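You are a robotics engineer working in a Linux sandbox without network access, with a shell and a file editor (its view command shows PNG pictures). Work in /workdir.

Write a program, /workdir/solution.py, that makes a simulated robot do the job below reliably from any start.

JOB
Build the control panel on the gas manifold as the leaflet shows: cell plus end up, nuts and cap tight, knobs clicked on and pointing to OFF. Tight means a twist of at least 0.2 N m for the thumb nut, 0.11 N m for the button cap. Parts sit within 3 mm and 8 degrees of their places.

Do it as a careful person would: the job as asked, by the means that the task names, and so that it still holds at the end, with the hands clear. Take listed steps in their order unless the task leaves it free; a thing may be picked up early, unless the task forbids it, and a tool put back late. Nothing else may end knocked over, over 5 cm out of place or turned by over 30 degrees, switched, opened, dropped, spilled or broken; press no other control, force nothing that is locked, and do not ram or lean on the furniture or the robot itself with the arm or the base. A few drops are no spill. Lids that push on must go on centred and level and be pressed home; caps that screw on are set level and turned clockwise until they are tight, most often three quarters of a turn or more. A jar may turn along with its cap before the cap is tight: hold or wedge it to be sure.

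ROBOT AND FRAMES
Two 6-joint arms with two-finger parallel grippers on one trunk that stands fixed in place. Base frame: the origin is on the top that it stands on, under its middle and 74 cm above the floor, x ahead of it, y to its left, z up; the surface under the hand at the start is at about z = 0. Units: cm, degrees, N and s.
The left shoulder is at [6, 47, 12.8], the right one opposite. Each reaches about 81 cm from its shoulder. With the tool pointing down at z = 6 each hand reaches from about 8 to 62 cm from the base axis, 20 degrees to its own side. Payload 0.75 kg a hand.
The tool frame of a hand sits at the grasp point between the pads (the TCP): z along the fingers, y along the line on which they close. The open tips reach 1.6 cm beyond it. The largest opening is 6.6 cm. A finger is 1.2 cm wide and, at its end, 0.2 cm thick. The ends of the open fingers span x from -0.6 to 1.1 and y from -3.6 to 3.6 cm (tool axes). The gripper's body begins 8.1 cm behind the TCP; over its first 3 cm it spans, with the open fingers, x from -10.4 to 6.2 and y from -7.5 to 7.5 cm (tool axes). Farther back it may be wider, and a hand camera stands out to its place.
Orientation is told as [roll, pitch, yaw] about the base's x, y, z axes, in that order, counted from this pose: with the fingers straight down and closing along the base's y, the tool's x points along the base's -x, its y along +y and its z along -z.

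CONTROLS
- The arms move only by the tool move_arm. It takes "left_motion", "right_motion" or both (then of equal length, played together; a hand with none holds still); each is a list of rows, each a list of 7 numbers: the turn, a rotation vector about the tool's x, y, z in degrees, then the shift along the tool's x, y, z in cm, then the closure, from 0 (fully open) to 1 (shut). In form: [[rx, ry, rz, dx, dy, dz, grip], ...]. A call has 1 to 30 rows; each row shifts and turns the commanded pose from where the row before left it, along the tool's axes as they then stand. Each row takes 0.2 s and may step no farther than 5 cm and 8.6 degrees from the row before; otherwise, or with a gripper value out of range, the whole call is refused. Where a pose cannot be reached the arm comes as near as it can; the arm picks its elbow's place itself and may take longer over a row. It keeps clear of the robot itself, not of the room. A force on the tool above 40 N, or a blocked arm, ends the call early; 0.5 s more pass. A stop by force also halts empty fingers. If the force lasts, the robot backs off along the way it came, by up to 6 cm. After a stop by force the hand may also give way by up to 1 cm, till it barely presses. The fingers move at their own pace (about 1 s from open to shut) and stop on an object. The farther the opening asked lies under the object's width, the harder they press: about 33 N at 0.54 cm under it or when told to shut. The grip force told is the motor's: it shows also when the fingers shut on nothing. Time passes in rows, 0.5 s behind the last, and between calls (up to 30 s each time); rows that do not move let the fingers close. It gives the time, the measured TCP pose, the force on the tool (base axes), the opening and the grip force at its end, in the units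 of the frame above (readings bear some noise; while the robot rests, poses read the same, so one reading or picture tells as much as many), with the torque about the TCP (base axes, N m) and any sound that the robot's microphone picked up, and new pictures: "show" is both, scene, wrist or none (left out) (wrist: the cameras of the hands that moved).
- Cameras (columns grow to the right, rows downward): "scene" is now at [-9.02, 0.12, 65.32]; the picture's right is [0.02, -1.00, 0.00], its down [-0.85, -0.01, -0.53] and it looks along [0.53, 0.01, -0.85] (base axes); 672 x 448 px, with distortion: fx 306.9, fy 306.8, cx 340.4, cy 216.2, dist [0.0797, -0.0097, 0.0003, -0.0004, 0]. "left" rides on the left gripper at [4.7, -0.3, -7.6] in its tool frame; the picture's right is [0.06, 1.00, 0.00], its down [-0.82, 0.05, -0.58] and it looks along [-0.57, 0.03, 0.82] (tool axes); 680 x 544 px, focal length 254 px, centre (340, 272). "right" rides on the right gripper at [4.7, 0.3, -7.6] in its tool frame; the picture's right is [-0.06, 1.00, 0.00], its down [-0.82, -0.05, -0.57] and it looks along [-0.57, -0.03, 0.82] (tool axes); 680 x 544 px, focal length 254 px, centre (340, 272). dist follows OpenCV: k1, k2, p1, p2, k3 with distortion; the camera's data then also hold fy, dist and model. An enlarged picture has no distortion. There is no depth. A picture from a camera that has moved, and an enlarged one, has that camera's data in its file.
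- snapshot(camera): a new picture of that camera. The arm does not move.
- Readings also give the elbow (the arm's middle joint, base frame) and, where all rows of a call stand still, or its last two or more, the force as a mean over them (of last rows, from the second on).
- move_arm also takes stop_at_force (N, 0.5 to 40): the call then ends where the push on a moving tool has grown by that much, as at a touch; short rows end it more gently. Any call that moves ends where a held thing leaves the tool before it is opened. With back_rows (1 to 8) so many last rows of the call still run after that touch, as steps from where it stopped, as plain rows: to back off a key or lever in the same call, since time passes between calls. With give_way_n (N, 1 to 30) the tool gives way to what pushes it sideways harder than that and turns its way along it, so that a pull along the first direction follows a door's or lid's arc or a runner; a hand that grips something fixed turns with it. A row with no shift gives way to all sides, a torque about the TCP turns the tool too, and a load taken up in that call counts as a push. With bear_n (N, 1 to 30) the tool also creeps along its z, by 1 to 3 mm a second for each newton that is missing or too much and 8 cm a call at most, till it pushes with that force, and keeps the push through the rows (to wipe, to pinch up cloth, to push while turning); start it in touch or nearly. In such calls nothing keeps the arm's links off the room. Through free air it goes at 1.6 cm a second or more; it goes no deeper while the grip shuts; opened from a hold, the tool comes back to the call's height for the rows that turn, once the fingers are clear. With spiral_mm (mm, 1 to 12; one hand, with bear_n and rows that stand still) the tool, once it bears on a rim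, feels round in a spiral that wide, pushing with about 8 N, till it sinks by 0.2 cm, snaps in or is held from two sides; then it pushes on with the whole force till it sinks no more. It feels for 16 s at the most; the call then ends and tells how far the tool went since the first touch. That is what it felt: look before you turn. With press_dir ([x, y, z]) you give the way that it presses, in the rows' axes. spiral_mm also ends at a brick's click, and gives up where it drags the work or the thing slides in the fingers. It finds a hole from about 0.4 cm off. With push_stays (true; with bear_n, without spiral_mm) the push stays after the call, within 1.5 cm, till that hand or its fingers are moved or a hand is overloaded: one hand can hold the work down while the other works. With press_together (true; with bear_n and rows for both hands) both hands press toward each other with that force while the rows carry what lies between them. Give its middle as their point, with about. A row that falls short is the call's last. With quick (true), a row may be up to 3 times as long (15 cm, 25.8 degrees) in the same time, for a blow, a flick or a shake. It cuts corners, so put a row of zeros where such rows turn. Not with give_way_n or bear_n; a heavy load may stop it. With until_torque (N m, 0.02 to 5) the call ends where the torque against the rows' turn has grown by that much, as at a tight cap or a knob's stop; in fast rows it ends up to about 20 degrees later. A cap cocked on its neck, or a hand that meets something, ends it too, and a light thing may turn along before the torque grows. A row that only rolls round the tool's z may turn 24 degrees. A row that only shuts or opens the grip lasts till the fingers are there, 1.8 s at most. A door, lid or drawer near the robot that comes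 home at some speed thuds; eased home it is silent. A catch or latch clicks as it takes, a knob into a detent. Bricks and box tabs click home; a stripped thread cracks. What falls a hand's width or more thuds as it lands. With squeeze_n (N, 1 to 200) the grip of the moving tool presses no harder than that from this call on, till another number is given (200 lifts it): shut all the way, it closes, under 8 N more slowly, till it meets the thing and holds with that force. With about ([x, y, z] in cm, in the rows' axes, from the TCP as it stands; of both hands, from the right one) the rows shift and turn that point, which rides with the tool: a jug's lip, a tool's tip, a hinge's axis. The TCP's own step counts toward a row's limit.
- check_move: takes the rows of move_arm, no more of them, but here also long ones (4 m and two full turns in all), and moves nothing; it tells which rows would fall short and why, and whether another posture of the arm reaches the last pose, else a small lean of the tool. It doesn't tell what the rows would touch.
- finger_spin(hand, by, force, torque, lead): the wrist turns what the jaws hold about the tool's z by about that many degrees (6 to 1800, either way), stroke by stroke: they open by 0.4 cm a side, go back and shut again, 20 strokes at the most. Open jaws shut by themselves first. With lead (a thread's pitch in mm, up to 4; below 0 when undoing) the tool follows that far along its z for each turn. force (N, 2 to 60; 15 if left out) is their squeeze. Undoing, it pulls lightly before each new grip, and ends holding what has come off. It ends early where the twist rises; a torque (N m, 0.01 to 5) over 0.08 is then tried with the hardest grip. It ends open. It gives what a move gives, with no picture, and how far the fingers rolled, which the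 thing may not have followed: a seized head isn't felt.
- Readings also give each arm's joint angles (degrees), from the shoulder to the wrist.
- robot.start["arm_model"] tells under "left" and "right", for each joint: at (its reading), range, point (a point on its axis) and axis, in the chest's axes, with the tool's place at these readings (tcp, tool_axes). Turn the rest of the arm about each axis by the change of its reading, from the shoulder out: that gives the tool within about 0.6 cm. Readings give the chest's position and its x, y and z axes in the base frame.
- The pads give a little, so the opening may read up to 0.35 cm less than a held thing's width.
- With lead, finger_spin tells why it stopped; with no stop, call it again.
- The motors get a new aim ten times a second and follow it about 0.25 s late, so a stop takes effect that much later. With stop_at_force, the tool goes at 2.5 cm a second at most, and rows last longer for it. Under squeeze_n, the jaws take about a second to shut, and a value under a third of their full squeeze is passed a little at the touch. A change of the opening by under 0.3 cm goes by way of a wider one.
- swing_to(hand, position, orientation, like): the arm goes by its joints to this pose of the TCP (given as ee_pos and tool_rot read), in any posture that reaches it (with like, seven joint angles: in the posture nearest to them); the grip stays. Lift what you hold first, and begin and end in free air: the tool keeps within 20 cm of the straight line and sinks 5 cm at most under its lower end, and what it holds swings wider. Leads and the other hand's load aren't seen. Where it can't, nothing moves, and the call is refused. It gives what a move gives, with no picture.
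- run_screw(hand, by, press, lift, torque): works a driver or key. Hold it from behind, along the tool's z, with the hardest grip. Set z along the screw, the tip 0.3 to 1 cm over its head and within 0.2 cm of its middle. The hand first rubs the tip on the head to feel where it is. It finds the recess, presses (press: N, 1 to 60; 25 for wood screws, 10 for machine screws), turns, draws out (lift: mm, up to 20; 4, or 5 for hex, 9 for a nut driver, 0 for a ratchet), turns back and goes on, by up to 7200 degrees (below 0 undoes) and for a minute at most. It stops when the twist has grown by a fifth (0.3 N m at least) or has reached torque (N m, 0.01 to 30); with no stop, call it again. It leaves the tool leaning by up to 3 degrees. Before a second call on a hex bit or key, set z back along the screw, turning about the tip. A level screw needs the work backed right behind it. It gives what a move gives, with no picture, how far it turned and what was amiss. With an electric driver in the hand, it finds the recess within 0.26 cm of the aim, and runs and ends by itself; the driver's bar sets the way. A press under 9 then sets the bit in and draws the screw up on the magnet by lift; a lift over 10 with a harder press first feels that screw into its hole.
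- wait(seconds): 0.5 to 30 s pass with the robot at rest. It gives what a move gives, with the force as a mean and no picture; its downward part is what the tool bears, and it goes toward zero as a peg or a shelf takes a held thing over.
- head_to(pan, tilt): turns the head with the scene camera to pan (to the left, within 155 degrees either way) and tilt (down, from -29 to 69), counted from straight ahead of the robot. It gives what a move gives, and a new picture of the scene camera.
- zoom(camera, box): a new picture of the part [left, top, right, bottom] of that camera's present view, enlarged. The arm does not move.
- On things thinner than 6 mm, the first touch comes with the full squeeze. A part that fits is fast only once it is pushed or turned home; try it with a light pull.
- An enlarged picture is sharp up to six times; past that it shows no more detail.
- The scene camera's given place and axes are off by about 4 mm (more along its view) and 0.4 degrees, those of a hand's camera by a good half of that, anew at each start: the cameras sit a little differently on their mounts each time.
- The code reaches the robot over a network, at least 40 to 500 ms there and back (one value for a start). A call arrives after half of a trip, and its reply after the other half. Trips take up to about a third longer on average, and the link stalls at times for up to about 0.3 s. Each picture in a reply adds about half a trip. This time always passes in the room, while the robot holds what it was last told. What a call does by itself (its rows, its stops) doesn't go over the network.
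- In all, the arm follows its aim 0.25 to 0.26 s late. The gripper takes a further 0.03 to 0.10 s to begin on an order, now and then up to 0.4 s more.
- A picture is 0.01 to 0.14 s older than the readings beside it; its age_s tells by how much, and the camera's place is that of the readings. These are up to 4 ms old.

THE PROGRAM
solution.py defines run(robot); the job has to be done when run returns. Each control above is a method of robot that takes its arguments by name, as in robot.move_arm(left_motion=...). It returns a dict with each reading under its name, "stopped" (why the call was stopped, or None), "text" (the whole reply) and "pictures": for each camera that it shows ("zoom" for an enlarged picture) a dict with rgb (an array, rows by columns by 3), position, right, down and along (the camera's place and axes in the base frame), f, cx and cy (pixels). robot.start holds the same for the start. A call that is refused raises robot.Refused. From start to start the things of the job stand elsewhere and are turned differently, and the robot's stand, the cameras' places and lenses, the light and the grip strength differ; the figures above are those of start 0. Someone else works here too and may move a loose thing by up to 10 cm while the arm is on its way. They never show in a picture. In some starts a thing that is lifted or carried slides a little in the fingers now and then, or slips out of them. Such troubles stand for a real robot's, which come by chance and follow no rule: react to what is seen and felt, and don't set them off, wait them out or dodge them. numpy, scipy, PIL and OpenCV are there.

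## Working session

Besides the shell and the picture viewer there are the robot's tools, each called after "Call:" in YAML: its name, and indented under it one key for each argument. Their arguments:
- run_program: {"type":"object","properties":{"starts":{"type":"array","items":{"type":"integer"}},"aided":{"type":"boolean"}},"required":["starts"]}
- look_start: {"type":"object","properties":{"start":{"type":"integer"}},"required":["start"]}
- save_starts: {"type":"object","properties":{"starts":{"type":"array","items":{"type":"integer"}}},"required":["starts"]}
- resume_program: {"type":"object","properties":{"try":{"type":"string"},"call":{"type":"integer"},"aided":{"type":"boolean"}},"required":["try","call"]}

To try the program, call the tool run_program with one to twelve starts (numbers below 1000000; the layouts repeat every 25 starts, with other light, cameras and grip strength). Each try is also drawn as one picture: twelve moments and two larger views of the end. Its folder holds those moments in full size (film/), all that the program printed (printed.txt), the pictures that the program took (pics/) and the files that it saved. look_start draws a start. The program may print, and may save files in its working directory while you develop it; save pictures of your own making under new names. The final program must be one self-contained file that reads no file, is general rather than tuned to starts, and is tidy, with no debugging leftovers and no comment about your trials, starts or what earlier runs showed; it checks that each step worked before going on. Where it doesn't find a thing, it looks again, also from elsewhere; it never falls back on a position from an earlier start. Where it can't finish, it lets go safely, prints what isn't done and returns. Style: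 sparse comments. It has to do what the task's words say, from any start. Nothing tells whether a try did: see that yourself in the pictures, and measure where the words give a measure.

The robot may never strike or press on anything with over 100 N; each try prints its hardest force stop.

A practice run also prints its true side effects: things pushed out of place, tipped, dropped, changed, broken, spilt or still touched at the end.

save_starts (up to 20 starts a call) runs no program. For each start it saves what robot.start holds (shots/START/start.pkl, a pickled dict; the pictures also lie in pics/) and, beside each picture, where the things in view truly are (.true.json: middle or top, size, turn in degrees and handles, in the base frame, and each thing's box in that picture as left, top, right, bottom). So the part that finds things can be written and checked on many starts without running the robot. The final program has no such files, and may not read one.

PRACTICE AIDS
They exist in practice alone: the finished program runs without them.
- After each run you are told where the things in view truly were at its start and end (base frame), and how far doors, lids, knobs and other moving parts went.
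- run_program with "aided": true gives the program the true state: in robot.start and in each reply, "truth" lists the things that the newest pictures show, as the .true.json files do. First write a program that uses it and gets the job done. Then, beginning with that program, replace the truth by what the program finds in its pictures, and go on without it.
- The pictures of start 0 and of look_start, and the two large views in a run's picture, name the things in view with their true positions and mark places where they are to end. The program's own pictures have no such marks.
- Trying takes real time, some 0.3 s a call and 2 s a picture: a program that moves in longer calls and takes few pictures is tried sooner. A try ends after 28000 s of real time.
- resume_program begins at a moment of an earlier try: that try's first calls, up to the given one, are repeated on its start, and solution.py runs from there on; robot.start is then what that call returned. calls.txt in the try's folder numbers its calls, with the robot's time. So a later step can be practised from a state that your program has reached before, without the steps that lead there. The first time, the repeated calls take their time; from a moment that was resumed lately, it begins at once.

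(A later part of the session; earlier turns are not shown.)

```bash
cd /workdir/dev; cat p8_plan.py p90_bench.py
```

```text
# ---------------------------------------------------------------- planning

class Terrain:
    """The heights of all that stands on the table, widened by several margins."""

    CELL, CORNER, SIZE = 0.2, np.array([-20.0, -90.0]), np.array([560, 900])
    MARGINS = (0.2, 0.4, 0.8, 1.4)

    def __init__(self, items, base=None):
        self.height = np.zeros(self.SIZE, np.float32) if base is None else base.height.copy()
        for shape, T in items:
            P = apply(T, shape.cloud(0.2))
            np.maximum.at(self.height, self.cells(P), P[:, 2])
        sizes = [2 * round(m / self.CELL) + 1 for m in self.MARGINS]
        self.maps = [cv2.dilate(self.height, cv2.getStructuringElement(cv2.MORPH_ELLIPSE, (k, k))) for k in sizes]

    def cells(self, P):
        ij = np.clip(((P[..., :2] - self.CORNER) / self.CELL).astype(int), 0, self.SIZE - 1)
        return ij[..., 0], ij[..., 1]

    def room(self, poses, points, above):
        """For each pose, the widest margin that keeps the points free, or zero."""
        found = []
        for chunk in np.array_split(poses, len(poses) // 500 + 1):
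            P = apply_each(chunk, points)
            cells, z = self.cells(P), P[..., 2] - above
            found.append(np.max([m * (z >= H[cells]).all(1) for m, H in zip(self.MARGINS, self.maps)], 0))
        return np.concatenate(found)

    def free_spot(self, near, radius):
        free = ndimage.distance_transform_edt(self.height < 0.1) * self.CELL
        P = (np.moveaxis(np.indices(self.SIZE), 0, -1) + 0.5) * self.CELL + self.CORNER
        cost = norm(P - near, axis=-1) - 5 * np.minimum(free, radius) + 100 * (P[..., 0] < 8)
        return P.reshape(-1, 2)[cost.argmin()]


@functools.cache
def finger_points(width):
    z, x0, x1, y0, y1 = np.array(FINGER_LEVELS)[::-1].T
    points = []
    for level in (1.6, 1.2, 0.7, 0.1, -0.6, -1.3, -2.1, -2.9, -4, -5.2, -6.6):
        xs = np.linspace(np.interp(level, z, x0), np.interp(level, z, x1), 3 if level > 0 else 5)
        points += [(x, s * (width / 2 + np.interp(level, z, y)), level) for x in xs for y in (y0, y1) for s in (1, -1)]
    return np.array(points)


class Grasp:
    """The tool's pose in a part's frame, the width there and the opening on the way in."""

    def __init__(self, T, width):
        self.T, self.width, self.opening = T, width, min(OPEN, width + 1.3)


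def grasps_for(thing):
    spin = np.eye(3)
    if len(thing.kind.grips) > 5 and abs(thing.T[2, 2]) < 0.95:
        spin = turn(heading(thing.T[2]) * Z)
    found = []
    for centre, axis, width, depth in thing.kind.grips:
        for y in (spin @ axis, -spin @ axis):
            for angle in np.arange(0, 360, 7.5):
                z = turn(angle * y) @ -Z
                x = np.cross(y, z)
                found.append(Grasp(pose(centre - (1.6 - depth) * z - (0 if thing.kind in (NUT, CAP) else 0.15) * x, np.c_[x, y, z]), width))
    return found


def strain(side, tools):
    """How awkward each pose is for the arm, both as it is and lifted; infinite where it is out of reach."""
    total = 0
    for lift in (0, 4):
        q = inverse(side, shifted(tools, lift * Z))
        margin = np.minimum(q - LOWER, UPPER - q) - (2, 2, 3, 4, 4, 12)
        total = total + np.where(margin.min(-1) > 0, 0, np.inf) + 0.6 * (np.clip(1 - margin / 18, 0, 1) ** 2).sum(-1)
    return total + 0.1 * (q[..., 5] / 100) ** 2


def grasp_costs(terrain, T, grasps, lean_cost):
    """The cost of each grasp on a part at T, for the left and the right hand."""
    tools = T @ np.array([g.T for g in grasps])
    lean = np.degrees(np.arccos(np.clip(-tools[:, 2, 2], -1, 1)))
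    costs = np.full((2, len(grasps)), np.inf)
    able = np.flatnonzero((lean < 58) & (np.abs(tools[:, 2, 1]) < 0.6))
    if len(able):
        costs[:, able] = [strain(side, tools[able]) for side in ('left', 'right')]
    costs += lean_cost * (lean / 30) ** 2 + 20 * tools[:, 2, 1] ** 2
    openings = np.array([g.opening for g in grasps])
    for opening in set(openings):
        able = np.flatnonzero(np.isfinite(costs).any(0) & (openings == opening))
        if len(able):
            room = terrain.room(tools[able], finger_points(opening), 0.15)
            palm = terrain.room(tools[able], PALM.cloud(2.0), 0.5)
            costs[:, able] += np.where((room > 0) & (palm > 0.5), 0.8 / room.clip(0.1) + 1.5 / palm.clip(0.1) - 1.6, np.inf)
    return costs


def table_poses(terrain, thing, places):
    """Poses in which the part can be set down in free spots near the places, upright or as it lies."""
    rests = [np.eye(4)] + [pose(thing.T[2, 3] * Z, thing.T[:3, :3])] * int(thing.T[2, 2] < 0.7)
    spots = [terrain.free_spot(near, thing.kind.radius + 5) for near in places]
    return [flat_pose(*spot, 0, yaw) @ rest for spot in spots for rest in rests for yaw in range(0, 360, 30)]


class Plan:
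    """A leg of a part's way: which hand takes it how, where it goes, and which goal that is, if any."""

    def __init__(self, cost, hand, grasp, T, goal):
        self.cost, self.hand, self.grasp, self.T, self.goal = cost, hand, grasp, T, goal


def plan(terrain, thing, goals, lean_cost, whim):
    """The first leg of the best way to one of the goals, by way of the table if need be."""
    grasps = grasps_for(thing)
    start = grasp_costs(terrain, thing.T, grasps, 0.5) + whim((2, len(grasps)))
    ends = np.array([grasp_costs(terrain, T, grasps, lean_cost) for T in goals])
    options = [(start + end, T, i) for i, (end, T) in enumerate(zip(ends, goals))]
    detour = 5.0
    if min(costs.min() for costs, _, _ in options) > detour and thing.kind is not FASCIA:
        stops = table_poses(terrain, thing, ((22, 0), (28, 22), (28, -22)))
        costs = np.array([grasp_costs(terrain, T, grasps, 0.5) for T in stops])
        to_go = (costs + ends.min(0)).min((1, 2))
        onward = (costs + (detour + to_go)[:, None, None]).min(0)
        to_go = np.minimum(to_go, (costs + onward).min((1, 2)))
        options += [(start + cost + detour + rest, T, None) for cost, rest, T in zip(costs, to_go, stops)]
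    costs, T, goal = min(options, key=lambda option: option[0].min())
    hand, index = np.unravel_index(costs.argmin(), costs.shape)
    return Plan(costs.min(), hand, grasps[index], T, goal)


# ---------------------------------------------------------------- the bench

FURNITURE = ((LEAFLET, (15.5, 2), (5, 8, 9)), (CARTON, (24, -44), (6, 8, 12)),
             (BOARD, (-8.3, -30.7), (5, 5, 6)), (BLOCK, (10, -27.5), (5, 5, 6)))
CALIBRATION_LOOKS = ((12, 0, 10), (14, -50, 0), (10, 45, 20), (6, 90, 25), (12, 90, 0), (14, 135, 0), (12, 180, 10))
SMALL_PARTS = [VALVE, NUT, RING, KNOB, CELL, CAP]
IN_HAND = [0.25, 0.05, 0.2, 1.5, 5, 4]


class Bench:
    """What stands where, and the ways to look at it, take it and put it down."""

    def __init__(self, robot):
        self.robot = robot
        self.arms = [Arm(robot, 'left'), Arm(robot, 'right')]
        self.first = robot.start['pictures']['scene']
        self.mat = mat_colour(self.first)
        self.scene_error = np.eye(4)
        self.manifold, self.furniture, self.loose, self.fitted = None, [], [], []
        self.ground, self.taken_from = Terrain([(STAND, np.eye(4))]), None

    def assembly(self):
        return Shape(MANIFOLD, *[(thing.kind.shape, thing.T) for thing in self.fitted])

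    def terrain(self, without=None):
        items = [(thing.kind.shape, thing.T) for thing in self.loose if thing is not without]
        return Terrain(items + [(thing.kind.shape, self.manifold @ thing.T) for thing in self.fitted], self.ground)

    def travel(self, arm, goal, speed=18.0):
        """Goes up, across and down, as low as is safe."""
        if not arm.aim_known:
            arm.set_aim()
        terrain, start = self.terrain(), arm.tool
        points, floor = finger_points(round(max(arm.width, OPEN * (1 - arm.closure)), 1)), 6.0
        if arm.load:
            points, floor = np.r_[points, apply(arm.load.T, arm.load.kind.shape.cloud(0.6))], 2.0
        lowest = min(apply(T, points)[:, 2].min() - T[2, 3] for T in (start, goal))
        level = max(start[2, 3], goal[2, 3], floor - lowest)
        for extra, via in itertools.product((0, 1, 2, 3.5, 5, 7, 10, 14, 19), (False, True)):
            ends = [start, *[pose((24, SHOULDER_Y[arm.side] / 2, 0), goal[:3, :3])] * via, goal]
            way = [arm.raised(T, level + extra - T[2, 3]) for T in ends]
            poses = np.array([forward(arm.side, q) for A, B in zip(way, way[1:]) for q in arm.straight(A, B, 0.8)])
            if (all(arm.reaches(T) for T in way[1:]) and terrain.room(poses, points, 1.0).min() >= 0.8
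                    and terrain.room(poses, PALM.cloud(2.0), 1.5).min() > 0.8):
                first, last = (arm.raised(T, min(4, level + extra - T[2, 3])) for T in (start, goal))
                bends = [[T] * int(norm(T[:2, 3] - U[:2, 3]) > 0.2) for T, U in ((first, way[0]), (last, way[-1]))]
                return arm.move(*bends[0], *way, *bends[1], goal, speed=speed)
        raise Trouble('no free way')

    def park(self, arm):
        goal = pose((27, SHOULDER_Y[arm.side], 24), tool_axes(0))
        if norm(arm.tool[:3, 3] - goal[:3, 3]) > 3:
            self.travel(arm, goal)

    def use(self, arm):
        for other in self.arms:
            if other is not arm:
                self.park(other)
        return arm

    def scene_view(self, around=None, size=0.0):
        """A picture from the head, enlarged to about `size` cm around a point if one is given."""
        if around is None:
            picture = self.robot.snapshot(camera='scene')['pictures']['scene']
        else:
            picture = enlarge(self.robot, 'scene', self.first, apply(inv(camera_of(self.first)), around), size)
        view = View(picture, self.scene_error @ camera_of(picture))
        view.mat = self.mat
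        return view

    def set_up(self):
        """Finds the manifold and the furniture, and calibrates both arms on the manifold."""
        for arm in self.arms:
            self.park(arm)
        whole = self.scene_view()
        fit = find_fixed(whole, MANIFOLD, flat_pose(36, 0), (14, 14, 12))
        if fit.share < 0.7:
            raise Trouble('the manifold is not to be seen')
        self.furniture = [(shape, find_fixed(whole, shape, fit.T @ flat_pose(*near), spans).T)
                          for shape, near, spans in FURNITURE]
        self.manifold = fit.T
        self.ground = Terrain([(STAND, np.eye(4)), (MANIFOLD, fit.T)] + self.furniture)
        calibration = Calibration(self.arms, fit.T)
        for arm, s in zip(self.arms, (1, -1)):
            fingers_seen = False
            for y, yaw, lean in CALIBRATION_LOOKS:
                if not fingers_seen:
                    fingers_seen = calibration.see_fingers(arm, arm.shoot(apply(arm.tool, (0, 0, 1)), 8))
                point = apply(calibration.manifold, (0, s * y, 3))
                goal = arm.looking_at(point, -s * yaw, lean, 22)
                if arm.reaches(goal, 3):
                    self.travel(arm, goal)
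                    calibration.see_manifold(arm, arm.shoot(point, 30), MANIFOLD)
            if calibration.count(arm) < 3:
                raise Trouble(f'the {arm.side} arm could not be calibrated')
            self.park(arm)
        self.manifold = calibration.manifold
        self.scene_error = self.manifold @ inv(fit.T)
        self.furniture = [(shape, self.scene_error @ T) for shape, T in self.furniture]
        self.ground = Terrain([(STAND, np.eye(4)), (MANIFOLD, self.manifold)] + self.furniture)

    def survey(self):
        for arm in self.arms:
            self.park(arm)
        tiles = [self.scene_view((x, y, 0), size) for x, size in ((50, 48), (18, 40)) for y in (29, -29)]
        fixed = [(STAND, np.eye(4)), (self.assembly(), self.manifold)] + self.furniture
        self.loose = []
        if not any(thing.kind is FASCIA for thing in self.fitted):
            self.loose = [find_fascia(self.scene_view(), tiles)]
        self.loose += find_parts(tiles, SMALL_PARTS, fixed + [(thing.kind.shape, thing.T) for thing in self.loose])

    def hand_view(self, arm, around=None, size=0.0, without=None):
        view = arm.shoot(around, size)
        view.cover += [(thing.kind.shape, thing.T) for thing in self.loose if thing is not without]
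        return view

    def look_again(self, arm, thing, afresh=False):
        """Corrects a loose part's pose from the hand; afresh, it may lie in any way near its place."""
        kind, span = thing.kind, 1.5 if afresh else 0.4
        view = self.hand_view(arm, thing.middle, 2 * (kind.radius + span) + 2, thing)
        view.cover.append((self.assembly(), self.manifold))
        sight = thing.middle - view.eye
        guesses = [shifted(thing.T, dz * sight / sight[2]) for dz in (0, -0.3, 0.3)]
        if afresh and kind is FASCIA:
            guesses += [thing.T @ flat_pose(0, y, 0, yaw) for y in range(-9, 10, 3) for yaw in (0, 180)]
        elif afresh:
            guesses += resting_poses(kind, *thing.middle[:2], thing.floor)
        found = identify(view, kind, guesses, span, [1, 1, 0.2, 0.01, 0.01, 10])
        self.note('look', view, [(kind.shape, found.T)], kind.name, round(found.score, 2), gap(found.T, thing.T))
        if found.score < 1.05:
            raise Trouble(f'the {kind.name} is not where it was')
        if not kind.turns and angle_between(thing.T[:3, 2], found.T[:3, 2]) < 30:
            found.T[:3, :3] = swing(thing.T[:3, 2], found.T[:3, 2]) @ thing.T[:3, :3]
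        thing.T = found.T

    def look_in_hand(self, arm, needed=True):
        """Corrects the held part's pose in the tool's frame."""
        load, kind = arm.load, arm.load.kind
        view = arm.shoot(apply(arm.tool, load.middle), 2 * kind.radius + 5)
        view.cover.append((self.assembly(), self.manifold))
        view = view.seen_from(view.tool)
        fit = settle(view, kind, load.T, IN_HAND, 0.35)
        if fit.share < 0.75:
            pads = pose(1.2 * Z)
            tilted = [pads @ pose(R=turn(a * Y)) @ inv(pads) @ load.T for a in np.linspace(-1, 1, 11) * min(25, 120 / kind.radius)]
            starts = [search(view, kind.shape, grid(T, [1, 0, 1, 0, 0, 0], [0.1] * 6), 8, kind.radius / 12)[0] for T in tilted]
            fit = max([fit] + [settle(view, kind, T, IN_HAND, 0.25) for T in starts], key=lambda f: f.share + 0.05 * (f is fit))
        self.note('hand', view, [(kind.shape, fit.T)], round(fit.share, 2), gap(fit.T, load.T), arm.width)
        if fit.share > 0.5:
            load.T = fit.T
        elif needed:
            raise Trouble(f'the {kind.name} does not sit well in the hand')

    def pick(self, arm, thing, grasp):
        """Takes the part. Gives False if it lies otherwise than was planned for."""
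        planned = thing.T @ grasp.T
        arm.closure = 1 - grasp.opening / OPEN
        self.travel(arm, arm.raised(planned, 6.5))
        self.look_again(arm, thing, afresh=True)
        change = gap(thing.T @ grasp.T, planned)
        if norm(change[:3]) > 1.2 or norm(change[3:]) > 12:
            return False
        arm.move(arm.raised(thing.T @ grasp.T, 5), arm.raised(thing.T @ grasp.T, 2.2), speed=8, stop_at_force=16)
        self.look_again(arm, thing)
        goal = thing.T @ grasp.T
        arm.move(goal, speed=4, stop_at_force=14)
        arm.trim(goal, 1.3 * Z)
        for _ in range(6):
            if arm.miss(goal, 1.3 * Z)[2] < -0.2 and arm.force[2] < 6:
                arm.creep(-0.15 * Z, arm.miss(goal, 1.3 * Z), 1.3 * Z)
        arm.set_width(0)
        self.note('grip', None, None, inv(goal)[:3, :3] @ arm.miss(goal, 1.3 * Z)[:3], arm.width, arm.reply[arm.side + '_gripper_force'], arm.force)
        if abs(arm.width + 0.12 - grasp.width) > 0.35:
            raise Trouble(f'the grip missed the {thing.kind.name}')
        held = inv(arm.tool) @ thing.T
        arm.load = Thing(thing.kind, shifted(held, -apply(held @ grasp.T, 1.2 * Z)[1] * Y))
        arm.grasp, self.taken_from = grasp, thing.T
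        self.loose.remove(thing)
        arm.move(arm.raised(arm.tool, 2.0), speed=6)
        self.look_in_hand(arm)
        return True

    def lower(self, arm, place, steer_to, floor, force):
        """Lowers the held part in steps till it bears or is `floor` over the place; gives its height."""
        for _ in range(40):
            miss = gap(place, arm.tool @ arm.load.T)
            if -miss[2] < floor or arm.force[2] > force:
                break
            steer = 0.7 * miss * (1, 1, 0, 0, 0, 1) * (-miss[2] > steer_to and arm.force[2] < 3)
            arm.creep(-0.25 * Z, steer, arm.load.T[:3, 3])
        self.note('lowered', None, None, -miss, arm.force, _)
        return -miss[2]

    def let_go(self, arm):
        arm.relax()
        arm.set_width(arm.grasp.opening)
        arm.load = None

    def set_down(self, arm, T):
        """Puts the held part on the table."""
        load = arm.load
        self.travel(arm, arm.raised(T @ inv(load.T), 1.5), speed=14)
        self.look_in_hand(arm)
        goal = shifted(T @ inv(load.T), 0.7 * Z)
        arm.move(goal, speed=4)
        arm.trim(goal, load.T[:3, 3], side=0.4, height=0.4, tilt=1.0, spin=3)
        self.lower(arm, T, np.inf, -0.9, 4.5)
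        thing = Thing(load.kind, pose((arm.tool @ load.T)[:3, 3], T[:3, :3]))
        self.let_go(arm)
        self.loose.append(thing)
        arm.move(arm.raised(arm.tool, 4), speed=6, free=False)
        self.look_again(arm, thing)
```

```bash
cd /workdir/dev; cat p95_job.py dbg.py e6.py e7.py devlib.py t4.py mont.py
```

```text
# ---------------------------------------------------------------- the job

class Step:
    """A step of the leaflet.

    Heights count from the part's place: at `entry` it first meets its guides, and under `home` it is in.
    A thread is a pitch in mm and the torque to tighten to.
    """

    def __init__(self, kind, places, entry, home, push, lean_cost, floor=-0.5, thread=None):
        self.kind, self.places, self.entry, self.home = kind, [flat_pose(0, y, z) for y, z in places], entry, home
        self.push, self.lean_cost, self.floor, self.thread = push, lean_cost, floor, thread


STEPS = (Step(VALVE, [(y, 2.1) for y in SEATS], 1.2, 0.3, 10, 1.5),
         Step(FASCIA, [(0, FASCIA_TOP - FASCIA.height)], 1.9, 0.3, 7, 4),
         Step(NUT, [(y, FASCIA_TOP) for y in STUDS], 1.4, 1.05, 6, 1e4, thread=(1.0, 0.28)),
         Step(RING, [(y, FASCIA_TOP) for y in SEATS], 0.7, 0.3, 6, 1.5),
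         Step(KNOB, [(y, 5.98) for y in SEATS], 1.35, 0.3, 12, 3),
         Step(CELL, [(TUBE, 1.9)], 4.65, 2.0, 7, 1.5, floor=1.45),
         Step(CAP, [(TUBE, 5.65)], 1.3, 0.65, 6, 1e4, thread=(2.0, 0.17)))


class Job(Bench):
    def __init__(self, robot):
        super().__init__(robot)
        self.setbacks, self.random = 0, np.random.default_rng(0)

    def open_places(self, step):
        return [T for T in step.places
                if not any(thing.kind is step.kind and norm(thing.T[:3, 3] - T[:3, 3]) < 1 for thing in self.fitted)]

    def sight_site(self, arm, site):
        """Where a place on the manifold lies, as the hand's camera sees it."""
        guess = self.manifold @ site
        view = self.hand_view(arm, apply(guess, Z), max(12, 3 * arm.load.kind.radius))
        view.cover.append((arm.load.kind.shape, view.tool @ arm.load.T))
        shape, scale = Shape((self.assembly(), inv(site))), view.scale_at(guess[:3, 3])
        start = search(view, shape, grid(guess, [0.35, 0.35, 0, 0, 0, 0], [0.05] * 6), 3, 0.15)[0]
        fit = refine([view], shape, start, [0.2, 0.2, 0.1, 0.3, 0.3, 0.4], max(3, 0.12 * scale), 0.12, guess)
        self.note('site', view, [(shape, fit.T)], round(fit.share, 2), gap(fit.T, guess))
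        if fit.share < 0.45:
            raise Trouble('the manifold does not look as it should')
        return fit.T

    def line_up(self, arm, site, height):
        """Brings the held part to `height` over its place, and gives the place as seen."""
        load = arm.load
        tool = self.manifold @ site @ inv(load.T)
        aside = -8 * self.manifold[:3, 0] if load.kind is FASCIA else -(load.kind.radius + 0.8) * unit(tool[:3, 0] * (1, 1, 0))
        clear = self.assembly().cloud(0.6)[:, 2].max() + 1.2 - site[2, 3]
        self.travel(arm, arm.raised(shifted(tool, aside), clear), speed=14)
        self.look_in_hand(arm)
        seen = self.sight_site(arm, site)
        arm.move(arm.raised(seen @ inv(load.T), clear), shifted(seen @ inv(load.T), height * Z), speed=4)
        self.look_in_hand(arm)
        goal = shifted(seen @ inv(load.T), height * Z)
        arm.trim(goal, load.T[:3, 3], side=0.1, height=0.4, spin=0.2 if load.kind is FASCIA else 1.0)
        return seen

    def height_over(self, arm, seen):
        self.look_in_hand(arm, needed=False)
        return gap(arm.tool @ arm.load.T, seen)[2]

    def insert(self, arm, step, site):
        """Puts the held part into or onto its place, and gives the place as seen."""
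        for _ in range(3):
            seen = self.line_up(arm, site, step.entry + 0.6)
            arm.heard.clear()
            self.lower(arm, seen, step.entry, step.floor, step.push)
            if self.height_over(arm, seen) > step.home:
                arm.feel_for_hole(step.push, 3)
                self.lower(arm, seen, np.inf, step.floor, step.push)
            if step.kind is KNOB and not arm.heard:
                self.lower(arm, seen, np.inf, step.floor, 19)
            height = self.height_over(arm, seen)
            self.note('inserted', None, None, step.kind.name, gap(arm.tool @ arm.load.T, seen), arm.heard)
            if height < step.home:
                return seen
            arm.move(arm.raised(arm.tool, step.entry + 1 - height), speed=3, free=False)
        raise Trouble(f'the {step.kind.name} does not go in')

    def tighten(self, arm, step):
        pitch, torque = step.thread
        arm.relax()
        arm.load, rolled = None, 0
        for _ in range(3):
            angle, tight = arm.spin(1800, torque, pitch)
            rolled += angle
            self.note('spun', None, None, angle, tight, arm.width, arm.heard)
            if tight:
                return
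        raise Trouble(f'the {step.kind.name} does not get tight')

    def check_fitted(self, arm, kind, seen):
        view = self.hand_view(arm, apply(seen, kind.middle), 2 * kind.radius + 5)
        view.cover.append((self.assembly(), self.manifold))
        fits = [settle(view, kind, shifted(seen, h * Z), [0.1, 0.1, 0.4, 1, 1, 5], 0.25) for h in (0, 0.4)]
        fit = max(fits, key=lambda f: f.share)
        miss = gap(fit.T, seen)
        self.note('fitted', view, [(kind.shape, fit.T)], kind.name, round(fit.share, 2), miss)
        if fit.share < 0.45 or norm(miss[:2]) > 0.3 or miss[2] > 0.5 or norm(miss[3:]) > 8:
            raise Trouble(f'the {kind.name} is not in its place')

    def advance(self, step):
        """Takes a part of the step one leg on its way."""
        kind = step.kind
        sites = [T @ flat_pose(0, 0, 0, yaw) for T in self.open_places(step) for yaw in range(0, 1 if kind.turns else 360, 30)]
        things = sorted((thing for thing in self.loose if thing.kind is kind), key=lambda thing: -thing.score)
        if not things:
            raise Trouble(f'no {kind.name} is in sight')
        for thing in things:
            leg = plan(self.terrain(thing), thing, self.manifold @ np.array(sites), step.lean_cost,
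                       lambda shape: self.random.uniform(0, 0.3 * min(self.setbacks, 4), shape))
            if np.isfinite(leg.cost):
                break
        else:
            raise Trouble(f'no {kind.name} can be taken')
        arm = self.use(self.arms[leg.hand])
        self.note('PLAN', None, None, kind.name, arm.side, thing.middle, round(thing.T[2, 2], 1), '->', leg.T[:3, 3], leg.goal, 'cost %.1f' % leg.cost, 'lean %.0f %.0f' % tuple(angle_between((T @ leg.grasp.T)[:3, 2], -Z) for T in (thing.T, leg.T)))
        thing.score += 1
        if not self.pick(arm, thing, leg.grasp):
            return
        if leg.goal is None:
            self.set_down(arm, leg.T)
            self.loose[-1].score = 9
            return
        seen = self.insert(arm, step, sites[leg.goal])
        if step.thread:
            self.tighten(arm, step)
        else:
            self.let_go(arm)
        arm.move(arm.raised(arm.tool, 4), speed=6, free=False)
        self.check_fitted(arm, kind, seen)
        self.fitted.append(Thing(kind, sites[leg.goal]))

    def free_hand(self, arm):
        """Puts down what the hand still holds, and lifts it clear."""
        if arm.load and abs(arm.width - arm.grasp.width) < 0.5:
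            try:
                arm.move(arm.raised(arm.tool, 2), speed=5, free=False)
                self.set_down(arm, self.taken_from)
                return
            except Trouble as trouble:
                self.note('TROUBLE setting down', None, None, trouble)
        arm.load = None
        arm.set_width(min(OPEN, arm.width + 1.2))
        arm.follow(arm.path([arm.raised(arm.tool, 4)], 5), free=False)

    def build(self):
        for step in STEPS:
            while self.open_places(step):
                try:
                    self.advance(step)
                except Trouble as trouble:
                    self.setbacks += 1
                    self.note('TROUBLE', None, None, trouble)
                    if self.setbacks > 8:
                        raise
                    for arm in self.arms:
                        if arm.tool[2, 3] < 20:
                            self.free_hand(arm)
                    self.survey()


import pickle, time, traceback
from PIL import Image, ImageDraw
np.set_printoptions(precision=2, suppress=True, linewidth=220)
LOG=open('log.txt','w'); COUNT=[0]
def log(*a): print(*a,file=LOG,flush=True)
def save(name,obj): pickle.dump(obj,open(name+'.pkl','wb'))
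def lite(view):
    v=copy.copy(view); v.maps={}; d=dict(v.__dict__); d.pop('tones'); d['cover']=[]; return d
def note(self,tag,view,items,*a):
    t=max(arm.reply['t'] for arm in self.arms)
    if view is None: return log('%6.1f    '%t,tag,*a)
    COUNT[0]+=1; log('%6.1f #%03d'%(t,COUNT[0]),tag,*a)
    im=view.rgb.copy()
    for (shape,T),col in zip(items,itertools.cycle([(0,255,255),(255,0,255),(255,255,0)])):
        P,D,w=view.edges(shape,T,min(.3,4/view.scale_at(T[:3,3])))
        for u in view.project(apply(T,P)).round().astype(int): im[u[1],u[0]]=col
    Image.fromarray(im[::-1,::-1] if hasattr(view,'q') else im).save('n%03d.jpg'%COUNT[0],quality=92)
    if KEEP: save('n%03d'%COUNT[0],(tag,lite(view),[T for s,T in items]))
Bench.note=note; KEEP=True
KINDS=SMALL_PARTS+[FASCIA]
class Spy:
    def __init__(s,r): s.r=r; s.n=0; s.start=r.start; s.Refused=r.Refused; s.talk=False
    def __getattr__(s,k):
        f=getattr(s.r,k)
        def g(**a):
            s.n+=1; rep=f(**a)
            extra={x:y for x,y in rep.items() if y is not None and x not in('text','pictures','t','truth') and not x.startswith(('left_','right_','chest','head')) and 'joints allow' not in x}
            if k not in('zoom','snapshot') and (s.talk or extra or 'bear_n' in a):
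                log('       call',s.n,k,{x:y for x,y in a.items() if 'motion' not in x and x not in('press_dir','hand','about','position','orientation','like')},str(extra)[:260])
            return rep
        return g
def checkpoint(B,name):
    th=lambda t:t and (KINDS.index(t.kind),t.T,t.score)
    save('ck_'+name,dict(n=B.robot.n,start=START[0],arms=[{k:(th(v) if k=='load' else v and (v.T,v.width) if k=='grasp' else v) for k,v in a.__dict__.items() if k not in('robot','reply')} for a in B.arms],taken=B.taken_from,err=B.scene_error,M=B.manifold,furn=[T for s,T in B.furniture],loose=[th(t) for t in B.loose],fitted=[th(t) for t in B.fitted]))
    log('ck',name)
START=[None]
def begin(robot,cls,src=None):
    spy=Spy(robot)
    if src is None:
        START[0]=dict(robot.start); return cls(spy)
    c=pickle.load(open('/workdir/runs/'+src+'.pkl','rb')); START[0]=spy.start=c['start']; spy.n=c['n']; B=cls(spy); th=lambda t:t and Thing(KINDS[t[0]],t[1],t[2])
    for a,d in zip(B.arms,c['arms']): a.__dict__.update(d); a.load=th(d['load']); a.grasp=d.get('grasp') and Grasp(*d['grasp']); a.take(robot.start)
    B.taken_from=c.get('taken'); B.scene_error,B.manifold=c['err'],c['M']; B.furniture=[(f[0],T) for f,T in zip(FURNITURE,c['furn'])]; B.loose=[th(t) for t in c['loose']]; B.fitted=[th(t) for t in c['fitted']]
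    B.ground=Terrain([(STAND,np.eye(4)),(MANIFOLD,B.manifold)]+B.furniture); return B

def rel(arm,seen): return gap(arm.tool@arm.load.T,seen)
def bear(arm,n=1,**o):
    down=arm.tool[:3,:3].T@-Z
    arm.take(arm.robot.move_arm(**{arm.side+'_motion':[[0,0,0,0,0,0,arm.closure]]*n},press_dir=down.tolist(),**o)); arm.lose_aim()

def listing(B): log('   LOOSE',[(t.kind.name.split()[-1],*t.middle.round().astype(int)[:2].tolist(),round(float(t.score),1))+((round(float(t.T[2,2]),1),) if t.T[2,2]<.9 else ()) for t in B.loose])
_survey=Bench.survey
def survey(B):
    _survey(B); listing(B)
    if B.setbacks: B.note('scene',B.scene_view((38,0,0),75),[(t.kind.shape,t.T) for t in B.loose])
Bench.survey=survey
_advance=Job.advance
def advance(B,step):
    checkpoint(B,str(B.robot.n)); _advance(B,step)
Job.advance=advance
def drive(robot,src=None):
    B=begin(robot,Job,src)
    try:
        if src is None: B.set_up(); B.survey()
        B.build(); log('DONE')
        for arm in B.arms: B.park(arm)
    except Exception as e:
        log('FAILED',traceback.format_exc()[-900:]); print('FAILED',e)
    B.note('end',B.scene_view(B.manifold[:3,3]+4*Z,32),[])
def run(robot): drive(robot)
def tighten(self,arm,step):
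    pitch,torque=step.thread; kind=step.kind; load=arm.load; width=arm.width
    seen=self.seen; tq=lambda:np.array(arm.reply[arm.side+'_torque'])@arm.tool[:3,2]
    arm.relax(); arm.load=None; rolled=0; h0=gap(arm.tool@load.T,seen)[2]; reach=load.T[2,3]
    def centre():
        for _ in range(3):
            miss=apply(seen,(0,0,max(0,h0-pitch*rolled/3600)))-apply(arm.tool,reach*Z)
            if norm(miss[:2])<.12 and abs(miss[2])<.2: break
            arm.creep(np.clip(miss[2],-.25,.25)*Z*(abs(miss[2])>.2),np.r_[miss[:2],0,0,0,0],reach*Z)
        return miss
    for k in range(14):
        q0=arm.q[5]; st=arm.roll(150-arm.aim[5],15,until_torque=.12); rolled+=arm.q[5]-q0
        log('   stroke',k,round(arm.reply['t']),round(rolled),round(tq(),2),apply(arm.tool,reach*Z)-seen[:3,3],arm.force,arm.width,arm.reply[arm.side+'_gripper_force'])
        arm.set_width(width+1.0); arm.roll((-150 if not st else -60)-arm.aim[5],23); m=centre()
        if k in(0,3) or st:
            v=self.hand_view(arm,seen[:3,3]+Z,7); f=settle(v,kind,shifted(seen,max(0,h0-pitch*rolled/3600)*Z),[.1,.1,.3,1,1,.01]); self.note('nut',v,[(kind.shape,f.T)],round(f.share,2),gap(f.T,seen)[:3],'centre miss',m)
        arm.set_width(0,200 if st else 15)
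        if st:
            out=[]; q0=arm.q[5]; a0=arm.aim[5]; arm.heard.clear()
            for i in range(45):
                arm.roll(1.5 if i<25 else 3,4); out.append('%.0f/%.1f:%.2f'%(arm.aim[5]-a0,arm.q[5]-q0,tq()))
                if arm.heard: out.append(str(arm.heard)); break
                if i==12 and abs(tq())<.1: break
            log('   CURVE',arm.reply[arm.side+'_gripper_force'],' '.join(out))
            if i>12: break
    arm.relax(); arm.set_width(width+1.2)
Job.tighten=tighten
_ins=Job.insert
def insert(self,arm,step,site):
    self.seen=_ins(self,arm,step,site); return self.seen
Job.insert=insert
STEPS=[STEPS[1],STEPS[2],STEPS[5],STEPS[6]]; STEPS[1].places=STEPS[1].places[1:]
def run(robot): drive(robot)
import pickle, glob, json, sys, os, time
from PIL import Image
from mont import mont
HERE=os.path.dirname(os.path.abspath(__file__))
for _f in sorted(glob.glob(HERE+'/p[0-9]*.py')): exec(compile(open(_f).read(),_f,'exec'))
np.set_printoptions(precision=2, suppress=True, linewidth=220)
def draw(view,items,step=0.15,flip=False,up=1):
    im=cv2.resize(view.rgb,None,fx=up,fy=up,interpolation=cv2.INTER_CUBIC)
    im[cv2.resize(view.blind,None,fx=up,fy=up)>0,2]=90
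    for (shape,T),col in zip(items,itertools.cycle([(0,255,255),(255,0,255),(255,255,0)])):
        P,D,w=view.edges(shape,T,step)
        for u in (view.project(apply(T,P))+.5)*up-.5: im[int(round(u[1])),int(round(u[0]))]=col
    return im[::-1,::-1] if flip else im
from devlib import *
def ld(run,n):
    tag,d,Ts=pickle.load(open(f'../runs/{run}/n%03d.pkl'%n,'rb')); v=View(dict(rgb=d['rgb'],f=d['f'],cx=d['c'][0],cy=d['c'][1]),d['camera']); v.__dict__.update(d); return v,Ts
if __name__=='__main__':
  ims=[]
  for n in(5,12,19,28,22,23):
    v,Ts=ld('012_start2',n); g=(255*(v.rgb/255.)**.6).astype(np.uint8)[::-1,::-1]; ims.append(g[60:500,120:560])
  mont(ims,3,1)
import sys, numpy as np
from PIL import Image, ImageDraw
def mont(files,cols,scale=1.0,out='/tmp/a.png'):
    ims=[Image.open(f).convert('RGB') if isinstance(f,str) else Image.fromarray(f) for f in files]
    w=int(max(i.width for i in ims)*scale);h=int(max(i.height for i in ims)*scale)
    rows=(len(ims)+cols-1)//cols
    M=Image.new('RGB',(w*cols,h*rows))
    for k,i in enumerate(ims):
        i=i.resize((int(i.width*scale),int(i.height*scale)),Image.LANCZOS)
        if isinstance(files[k],str): ImageDraw.Draw(i).text((3,3),files[k].split('/')[-1],fill=(255,255,0))
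        M.paste(i,(k%cols*w,k//cols*h))
    M.save(out)
if __name__=='__main__':
    mont(sys.argv[3:],int(sys.argv[1]),float(sys.argv[2]))
```

```bash
cd /workdir/runs; tail -n 32 019_start0/log.txt | cut -c1-260; ls 019_start0 | head -80 | tr '\n' ' '
```

```text
 413.9 #026 look cell 0.15 [ 0.31  0.21 -0.08 -0.    0.   -0.04]
 413.9     TROUBLE setting down the cell is not where it was
       call 229 move_arm {} {'right hand out of reach, approached as far as the arm can': 'row 1 (row 1: joint 5 at its end (1 is at the shoulder); short by 1.0 cm and 0.0 degrees)'}
FAILED ble('no free way')
<run_path>.Trouble: no free way

During handling of the above exception, another exception occurred:

Traceback (most recent call last):
  File "solution.py", line 1648, in drive
    B.build(); log('DONE')
    ~~~~~~~^^
  File "solution.py", line 1581, in build
    self.survey()
    ~~~~~~~~~~~^^
  File "solution.py", line 1637, in survey
    _survey(B); listing(B)
    ~~~~~~~^^^
  File "solution.py", line 1308, in survey
    self.park(arm)
    ~~~~~~~~~^^^^^
  File "solution.py", line 1257, in park
    self.travel(arm, goal)
    ~~~~~~~~~~~^^^^^^^^^^^
  File "solution.py", line 1251, in travel
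    return arm.move(*bends[0], *way, *bends[1], goal, speed=speed)
           ~~~~~~~~^^^^^^^^^^^^^^^^^^^^^^^^^^^^^^^^^^^^^^^^^^^^^^^
  File "solution.py", line 808, in move
    raise Trouble(stopped)
<run_path>.Trouble: right hand out of reach, approached as far as the arm can

 419.3 #027 end
calls.txt ck_203.pkl ck_44.pkl ck_79.pkl film film.png log.txt n001.jpg n001.pkl n002.jpg n002.pkl n003.jpg n003.pkl n004.jpg n004.pkl n005.jpg n005.pkl n006.jpg n006.pkl n007.jpg n007.pkl n008.jpg n008.pkl n009.jpg n009.pkl n010.jpg n010.pkl n011.jpg n011.pkl n012.jpg n012.pkl n013.jpg n013.pkl n014.jpg n014.pkl n015.jpg n015.pkl n016.jpg n016.pkl n017.jpg n017.pkl n018.jpg n018.pkl n019.jpg n019.pkl n020.jpg n020.pkl n021.jpg n021.pkl n022.jpg n022.pkl n023.jpg n023.pkl n024.jpg n024.pkl n025.jpg n025.pkl n026.jpg n026.pkl n027.jpg n027.pkl pics printed.txt solution.py 
```

View /workdir/start0/pics/000_scene.png

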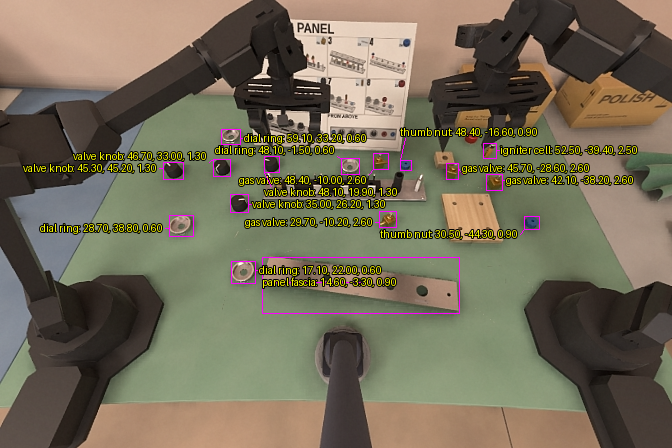

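```bash
cd /workdir/runs; grep -n "cell" -A0 019_start0/log.txt | head; grep -n "ck 203" -A14 019_start0/log.txt | cut -c1-260; cd ../dev; python3 mont.py 3 0.6 ../runs/019_start0/n02[2-7].jpg
```

```text
1:   LOOSE [('fascia', 14, -3, 0.9), ('nut', 49, -16, 1.9), ('nut', 31, -44, 1.9), ('knob', 45, 46, 1.9), ('knob', 48, 21, 1.9), ('knob', 34, 27, 1.9), ('cap', 60, -36, 1.8), ('knob', 46, 34, 1.8), ('valve', 42, -38, 1.8), ('valve', 45, -28, 1.7), ('ring', 17, 22, 1.7), ('cell', 53, -39, 1.6), ('valve', 48, -9, 1.6), ('ring', 28, 39, 1.6), ('valve', 30, -11, 1.6), ('ring', 48, -1, 1.5), ('ring', 59, 34, 1.5)]
--
47: 377.1     PLAN cell right [ 53.21 -39.27   2.52] 1.0 -> [ 40.31 -12.99   1.9 ] 1 cost 3.5 lean 0 0
48: 380.9 #022 look cell 1.59 [-0.1   0.41 -0.24  0.   -0.    0.11]
49: 385.4 #023 look cell 1.59 [-0.09  0.01  0.05 -0.    0.   -0.  ]
--
55: 413.9 #026 look cell 0.15 [ 0.31  0.21 -0.08 -0.    0.   -0.04]
56: 413.9     TROUBLE setting down the cell is not where it was
46:ck 203
47- 377.1     PLAN cell right [ 53.21 -39.27   2.52] 1.0 -> [ 40.31 -12.99   1.9 ] 1 cost 3.5 lean 0 0
48- 380.9 #022 look cell 1.59 [-0.1   0.41 -0.24  0.   -0.    0.11]
49- 385.4 #023 look cell 1.59 [-0.09  0.01  0.05 -0.    0.   -0.  ]
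50- 397.6     grip [-0.1   0.06 -0.01] 1.26 33.2 [-1.  -0.6  2.6]
51- 399.4 #024 hand 0.81 [ -1.74   0.01   0.31   0.11 -23.01   0.22] 1.26
52- 399.4     TROUBLE no free way
53- 405.5 #025 hand 0.8 [ 0.01 -0.01 -0.05  0.07 -0.12  0.2 ] 1.26
54- 409.2     lowered [ 0.14  0.34  0.89  0.55 -0.76  0.13] [-1.5  0.2  7.6] 1
55- 413.9 #026 look cell 0.15 [ 0.31  0.21 -0.08 -0.    0.   -0.04]
56- 413.9     TROUBLE setting down the cell is not where it was
57-       call 229 move_arm {} {'right hand out of reach, approached as far as the arm can': 'row 1 (row 1: joint 5 at its end (1 is at the shoulder); short by 1.0 cm and 0.0 degrees)'}
58-FAILED ble('no free way')
59-<run_path>.Trouble: no free way
60-
```

View /tmp/a.png

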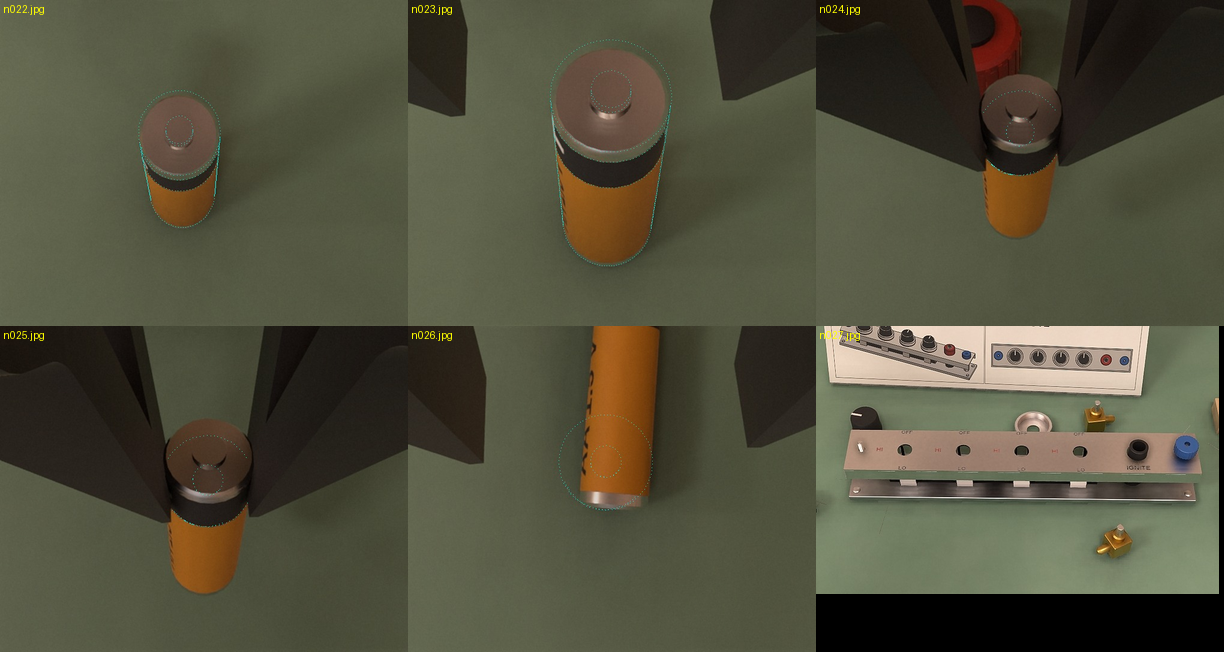

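```bash
cd /workdir/runs; ls -d 019*; grep -h -A3 "stroke 6" 019_start0/log.txt | cut -c1-330; grep -h "CURVE" 019_start*/log.txt | cut -c1-420; echo; for s in 0 1 2 3 4 5 6 7 8 9 10 11; do echo "s$s picks $(grep -c ' grip ' 018_start$s/log.txt) slips $(grep -c 'TROUBLE.*left the tool' 018_start$s/log.txt) moved $(grep -c 'TROUBLE.*not where' 018_start$s/log.txt)"; done; grep -h -B3 "TROUBLE.*left the tool" 018_start*/log.txt | cut -c1-170
```

```text
019_start0
019_start3
019_start6
   stroke 6 298 1931 -0.04 [-0.03  0.01  0.18] [-2.5 -1.8  0. ] 2.37 16.5
   stroke 7 309 2230 -0.09 [-0.01  0.    0.08] [0.7 0.1 0.3] 2.38 13.2
       call 150 move_arm {'until_torque': 0.12} {'stopped': 'stopped in row 3 (right hand): the torque grew by the amount asked; the commanded pose is now the measured one', 'stopped in row 3 (right hand)': 'the torque grew by the amount asked; the commanded pose is now the measured one'}
   stroke 8 318 2244 0.11 [-0.07 -0.06  0.1 ] [-0.1 -1.1 -0.3] 2.52 14.6
   CURVE 32.6 2/0.9:-0.14 3/2.5:-0.11 4/3.9:-0.08 6/5.5:-0.11 8/6.8:-0.12 9/8.4:-0.15 10/9.3:-0.17 12/11.5:-0.14 14/12.6:-0.19 15/14.1:-0.19 16/15.3:-0.23 18/16.8:-0.23 20/18.2:-0.25 21/19.7:-0.24 22/21.5:-0.29 24/22.7:-0.36 26/23.8:-0.32 27/25.2:-0.36 28/26.7:-0.38 30/28.0:-0.37 32/29.3:-0.41 33/31.3:-0.37 34/32.8:-0.35 36/34.3:-0.36 38/36.0:-0.32 40/39.1:-0.27 44/42.6:-0.22 46/45.4:-0.19 50/49.1:-0.11 52/51.8:-0.11
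   CURVE 33.0 2/0.5:-0.17 3/2.2:-0.20 4/3.5:-0.19 6/5.0:-0.22 8/6.5:-0.21 9/7.8:-0.24 10/9.0:-0.29 12/10.8:-0.32 14/12.1:-0.30 15/13.3:-0.37 16/14.8:-0.34 18/16.4:-0.42 20/17.9:-0.35 21/19.0:-0.43 22/20.2:-0.48 24/22.1:-0.46 26/23.0:-0.49 27/25.0:-0.51 28/25.8:-0.54 30/27.4:-0.50 32/29.1:-0.53 33/30.4:-0.56 34/32.3:-0.59 36/33.5:-0.51 38/35.6:-0.53 40/38.6:-0.52 44/41.6:-0.52 46/44.4:-0.57 50/48.1:-0.27 52/50.0:-0.64
   CURVE 33.2 2/0.6:-0.20 3/2.1:-0.18 4/3.4:-0.18 6/5.0:-0.20 8/6.7:-0.19 9/7.9:-0.24 10/9.6:-0.22 12/11.4:-0.17 14/11.5:-0.38 15/12.7:-0.52 16/14.1:-0.51 18/16.1:-0.46 20/17.4:-0.49 21/19.0:-0.40 22/20.6:-0.36 24/22.4:-0.39 26/23.8:-0.33 27/25.1:-0.30 28/27.8:-0.14 30/28.3:-0.17 32/29.8:-0.26 33/31.4:-0.40 34/32.5:-0.40 36/33.9:-0.55 38/34.3:-0.62 40/37.2:-0.71 44/40.5:-0.73 46/43.4:-0.76 50/46.1:-0.72 52/49.4:-0.74
   CURVE 26.1 2/0.6:-0.23 3/2.6:-0.17 4/4.0:-0.17 6/5.2:-0.11 8/7.3:-0.09 9/8.8:-0.09 10/10.4:-0.09 12/12.2:-0.04 14/13.6:0.01 15/15.0:-0.01 16/16.5:-0.01 18/17.9:-0.01 20/19.4:-0.12 21/20.5:-0.15 22/21.9:-0.20 24/22.8:-0.30 26/24.7:-0.31 27/26.0:-0.27 28/27.1:-0.30 30/28.6:-0.31 32/30.2:-0.32 33/31.2:-0.37 34/33.0:-0.32 36/34.7:-0.37 38/35.5:-0.42 40/39.0:-0.43 44/41.3:-0.45 46/45.0:-0.40 50/47.3:-0.45 52/50.7:-0.45
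   CURVE 26.5 2/0.3:-0.16 3/2.0:-0.21 4/3.3:-0.22 6/4.6:-0.23 8/6.4:-0.20 9/7.7:-0.25 10/9.0:-0.20 12/10.9:-0.21 14/11.6:-0.34 15/13.2:-0.42 16/14.2:-0.47 18/15.6:-0.49 20/16.9:-0.49 21/18.5:-0.47 22/20.5:-0.45 24/21.7:-0.43 26/23.2:-0.48 27/24.8:-0.42 28/26.4:-0.42 30/28.1:-0.41 32/29.6:-0.36 33/30.6:-0.46 34/31.8:-0.52 36/33.5:-0.36 38/35.4:-0.46 40/38.4:-0.39 44/40.9:-0.52 46/43.8:-0.52 50/46.8:-0.54 52/49.8:-0.62

s0 picks 16 slips 0 moved 0
s1 picks 3 slips 0 moved 0
s2 picks 14 slips 0 moved 0
s3 picks 16 slips 0 moved 0
s4 picks 5 slips 1 moved 1
s5 picks 15 slips 0 moved 1
s6 picks 12 slips 0 moved 7
s7 picks 13 slips 0 moved 3
s8 picks 7 slips 0 moved 5
s9 picks 4 slips 1 moved 0
s10 picks 15 slips 0 moved 0
s11 picks 13 slips 0 moved 0
 113.6     grip [-0.02 -0.02  0.02] 2.32 32.8 [ 1.  -0.7  7.3]
 114.9 #003 hand 0.91 [ 0.03 -0.   -0.01 -0.02 -0.17  0.03] 2.32
       call 53 move_arm {} {'stopped': 'stopped in row 8 (right hand): the held thing left the tool; the commanded pose is now the measured one', 'stopped in row 8 (right
 117.1     TROUBLE stopped in row 8 (right hand): the held thing left the tool; the commanded pose is now the measured one
--
 254.0     grip [-0.23  0.02 -0.46] 2.32 33.5 [ 2.1 -7.1 -0.5]
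 255.4 #031 hand 0.83 [-0.06 -0.    0.02 -0.22  0.05 -0.05] 2.32
       call 161 move_arm {} {'stopped': 'stopped in row 9 (left hand): the held thing left the tool; the commanded pose is now the measured one', 'stopped in row 9 (left 
 257.9     TROUBLE stopped in row 9 (left hand): the held thing left the tool; the commanded pose is now the measured one
```

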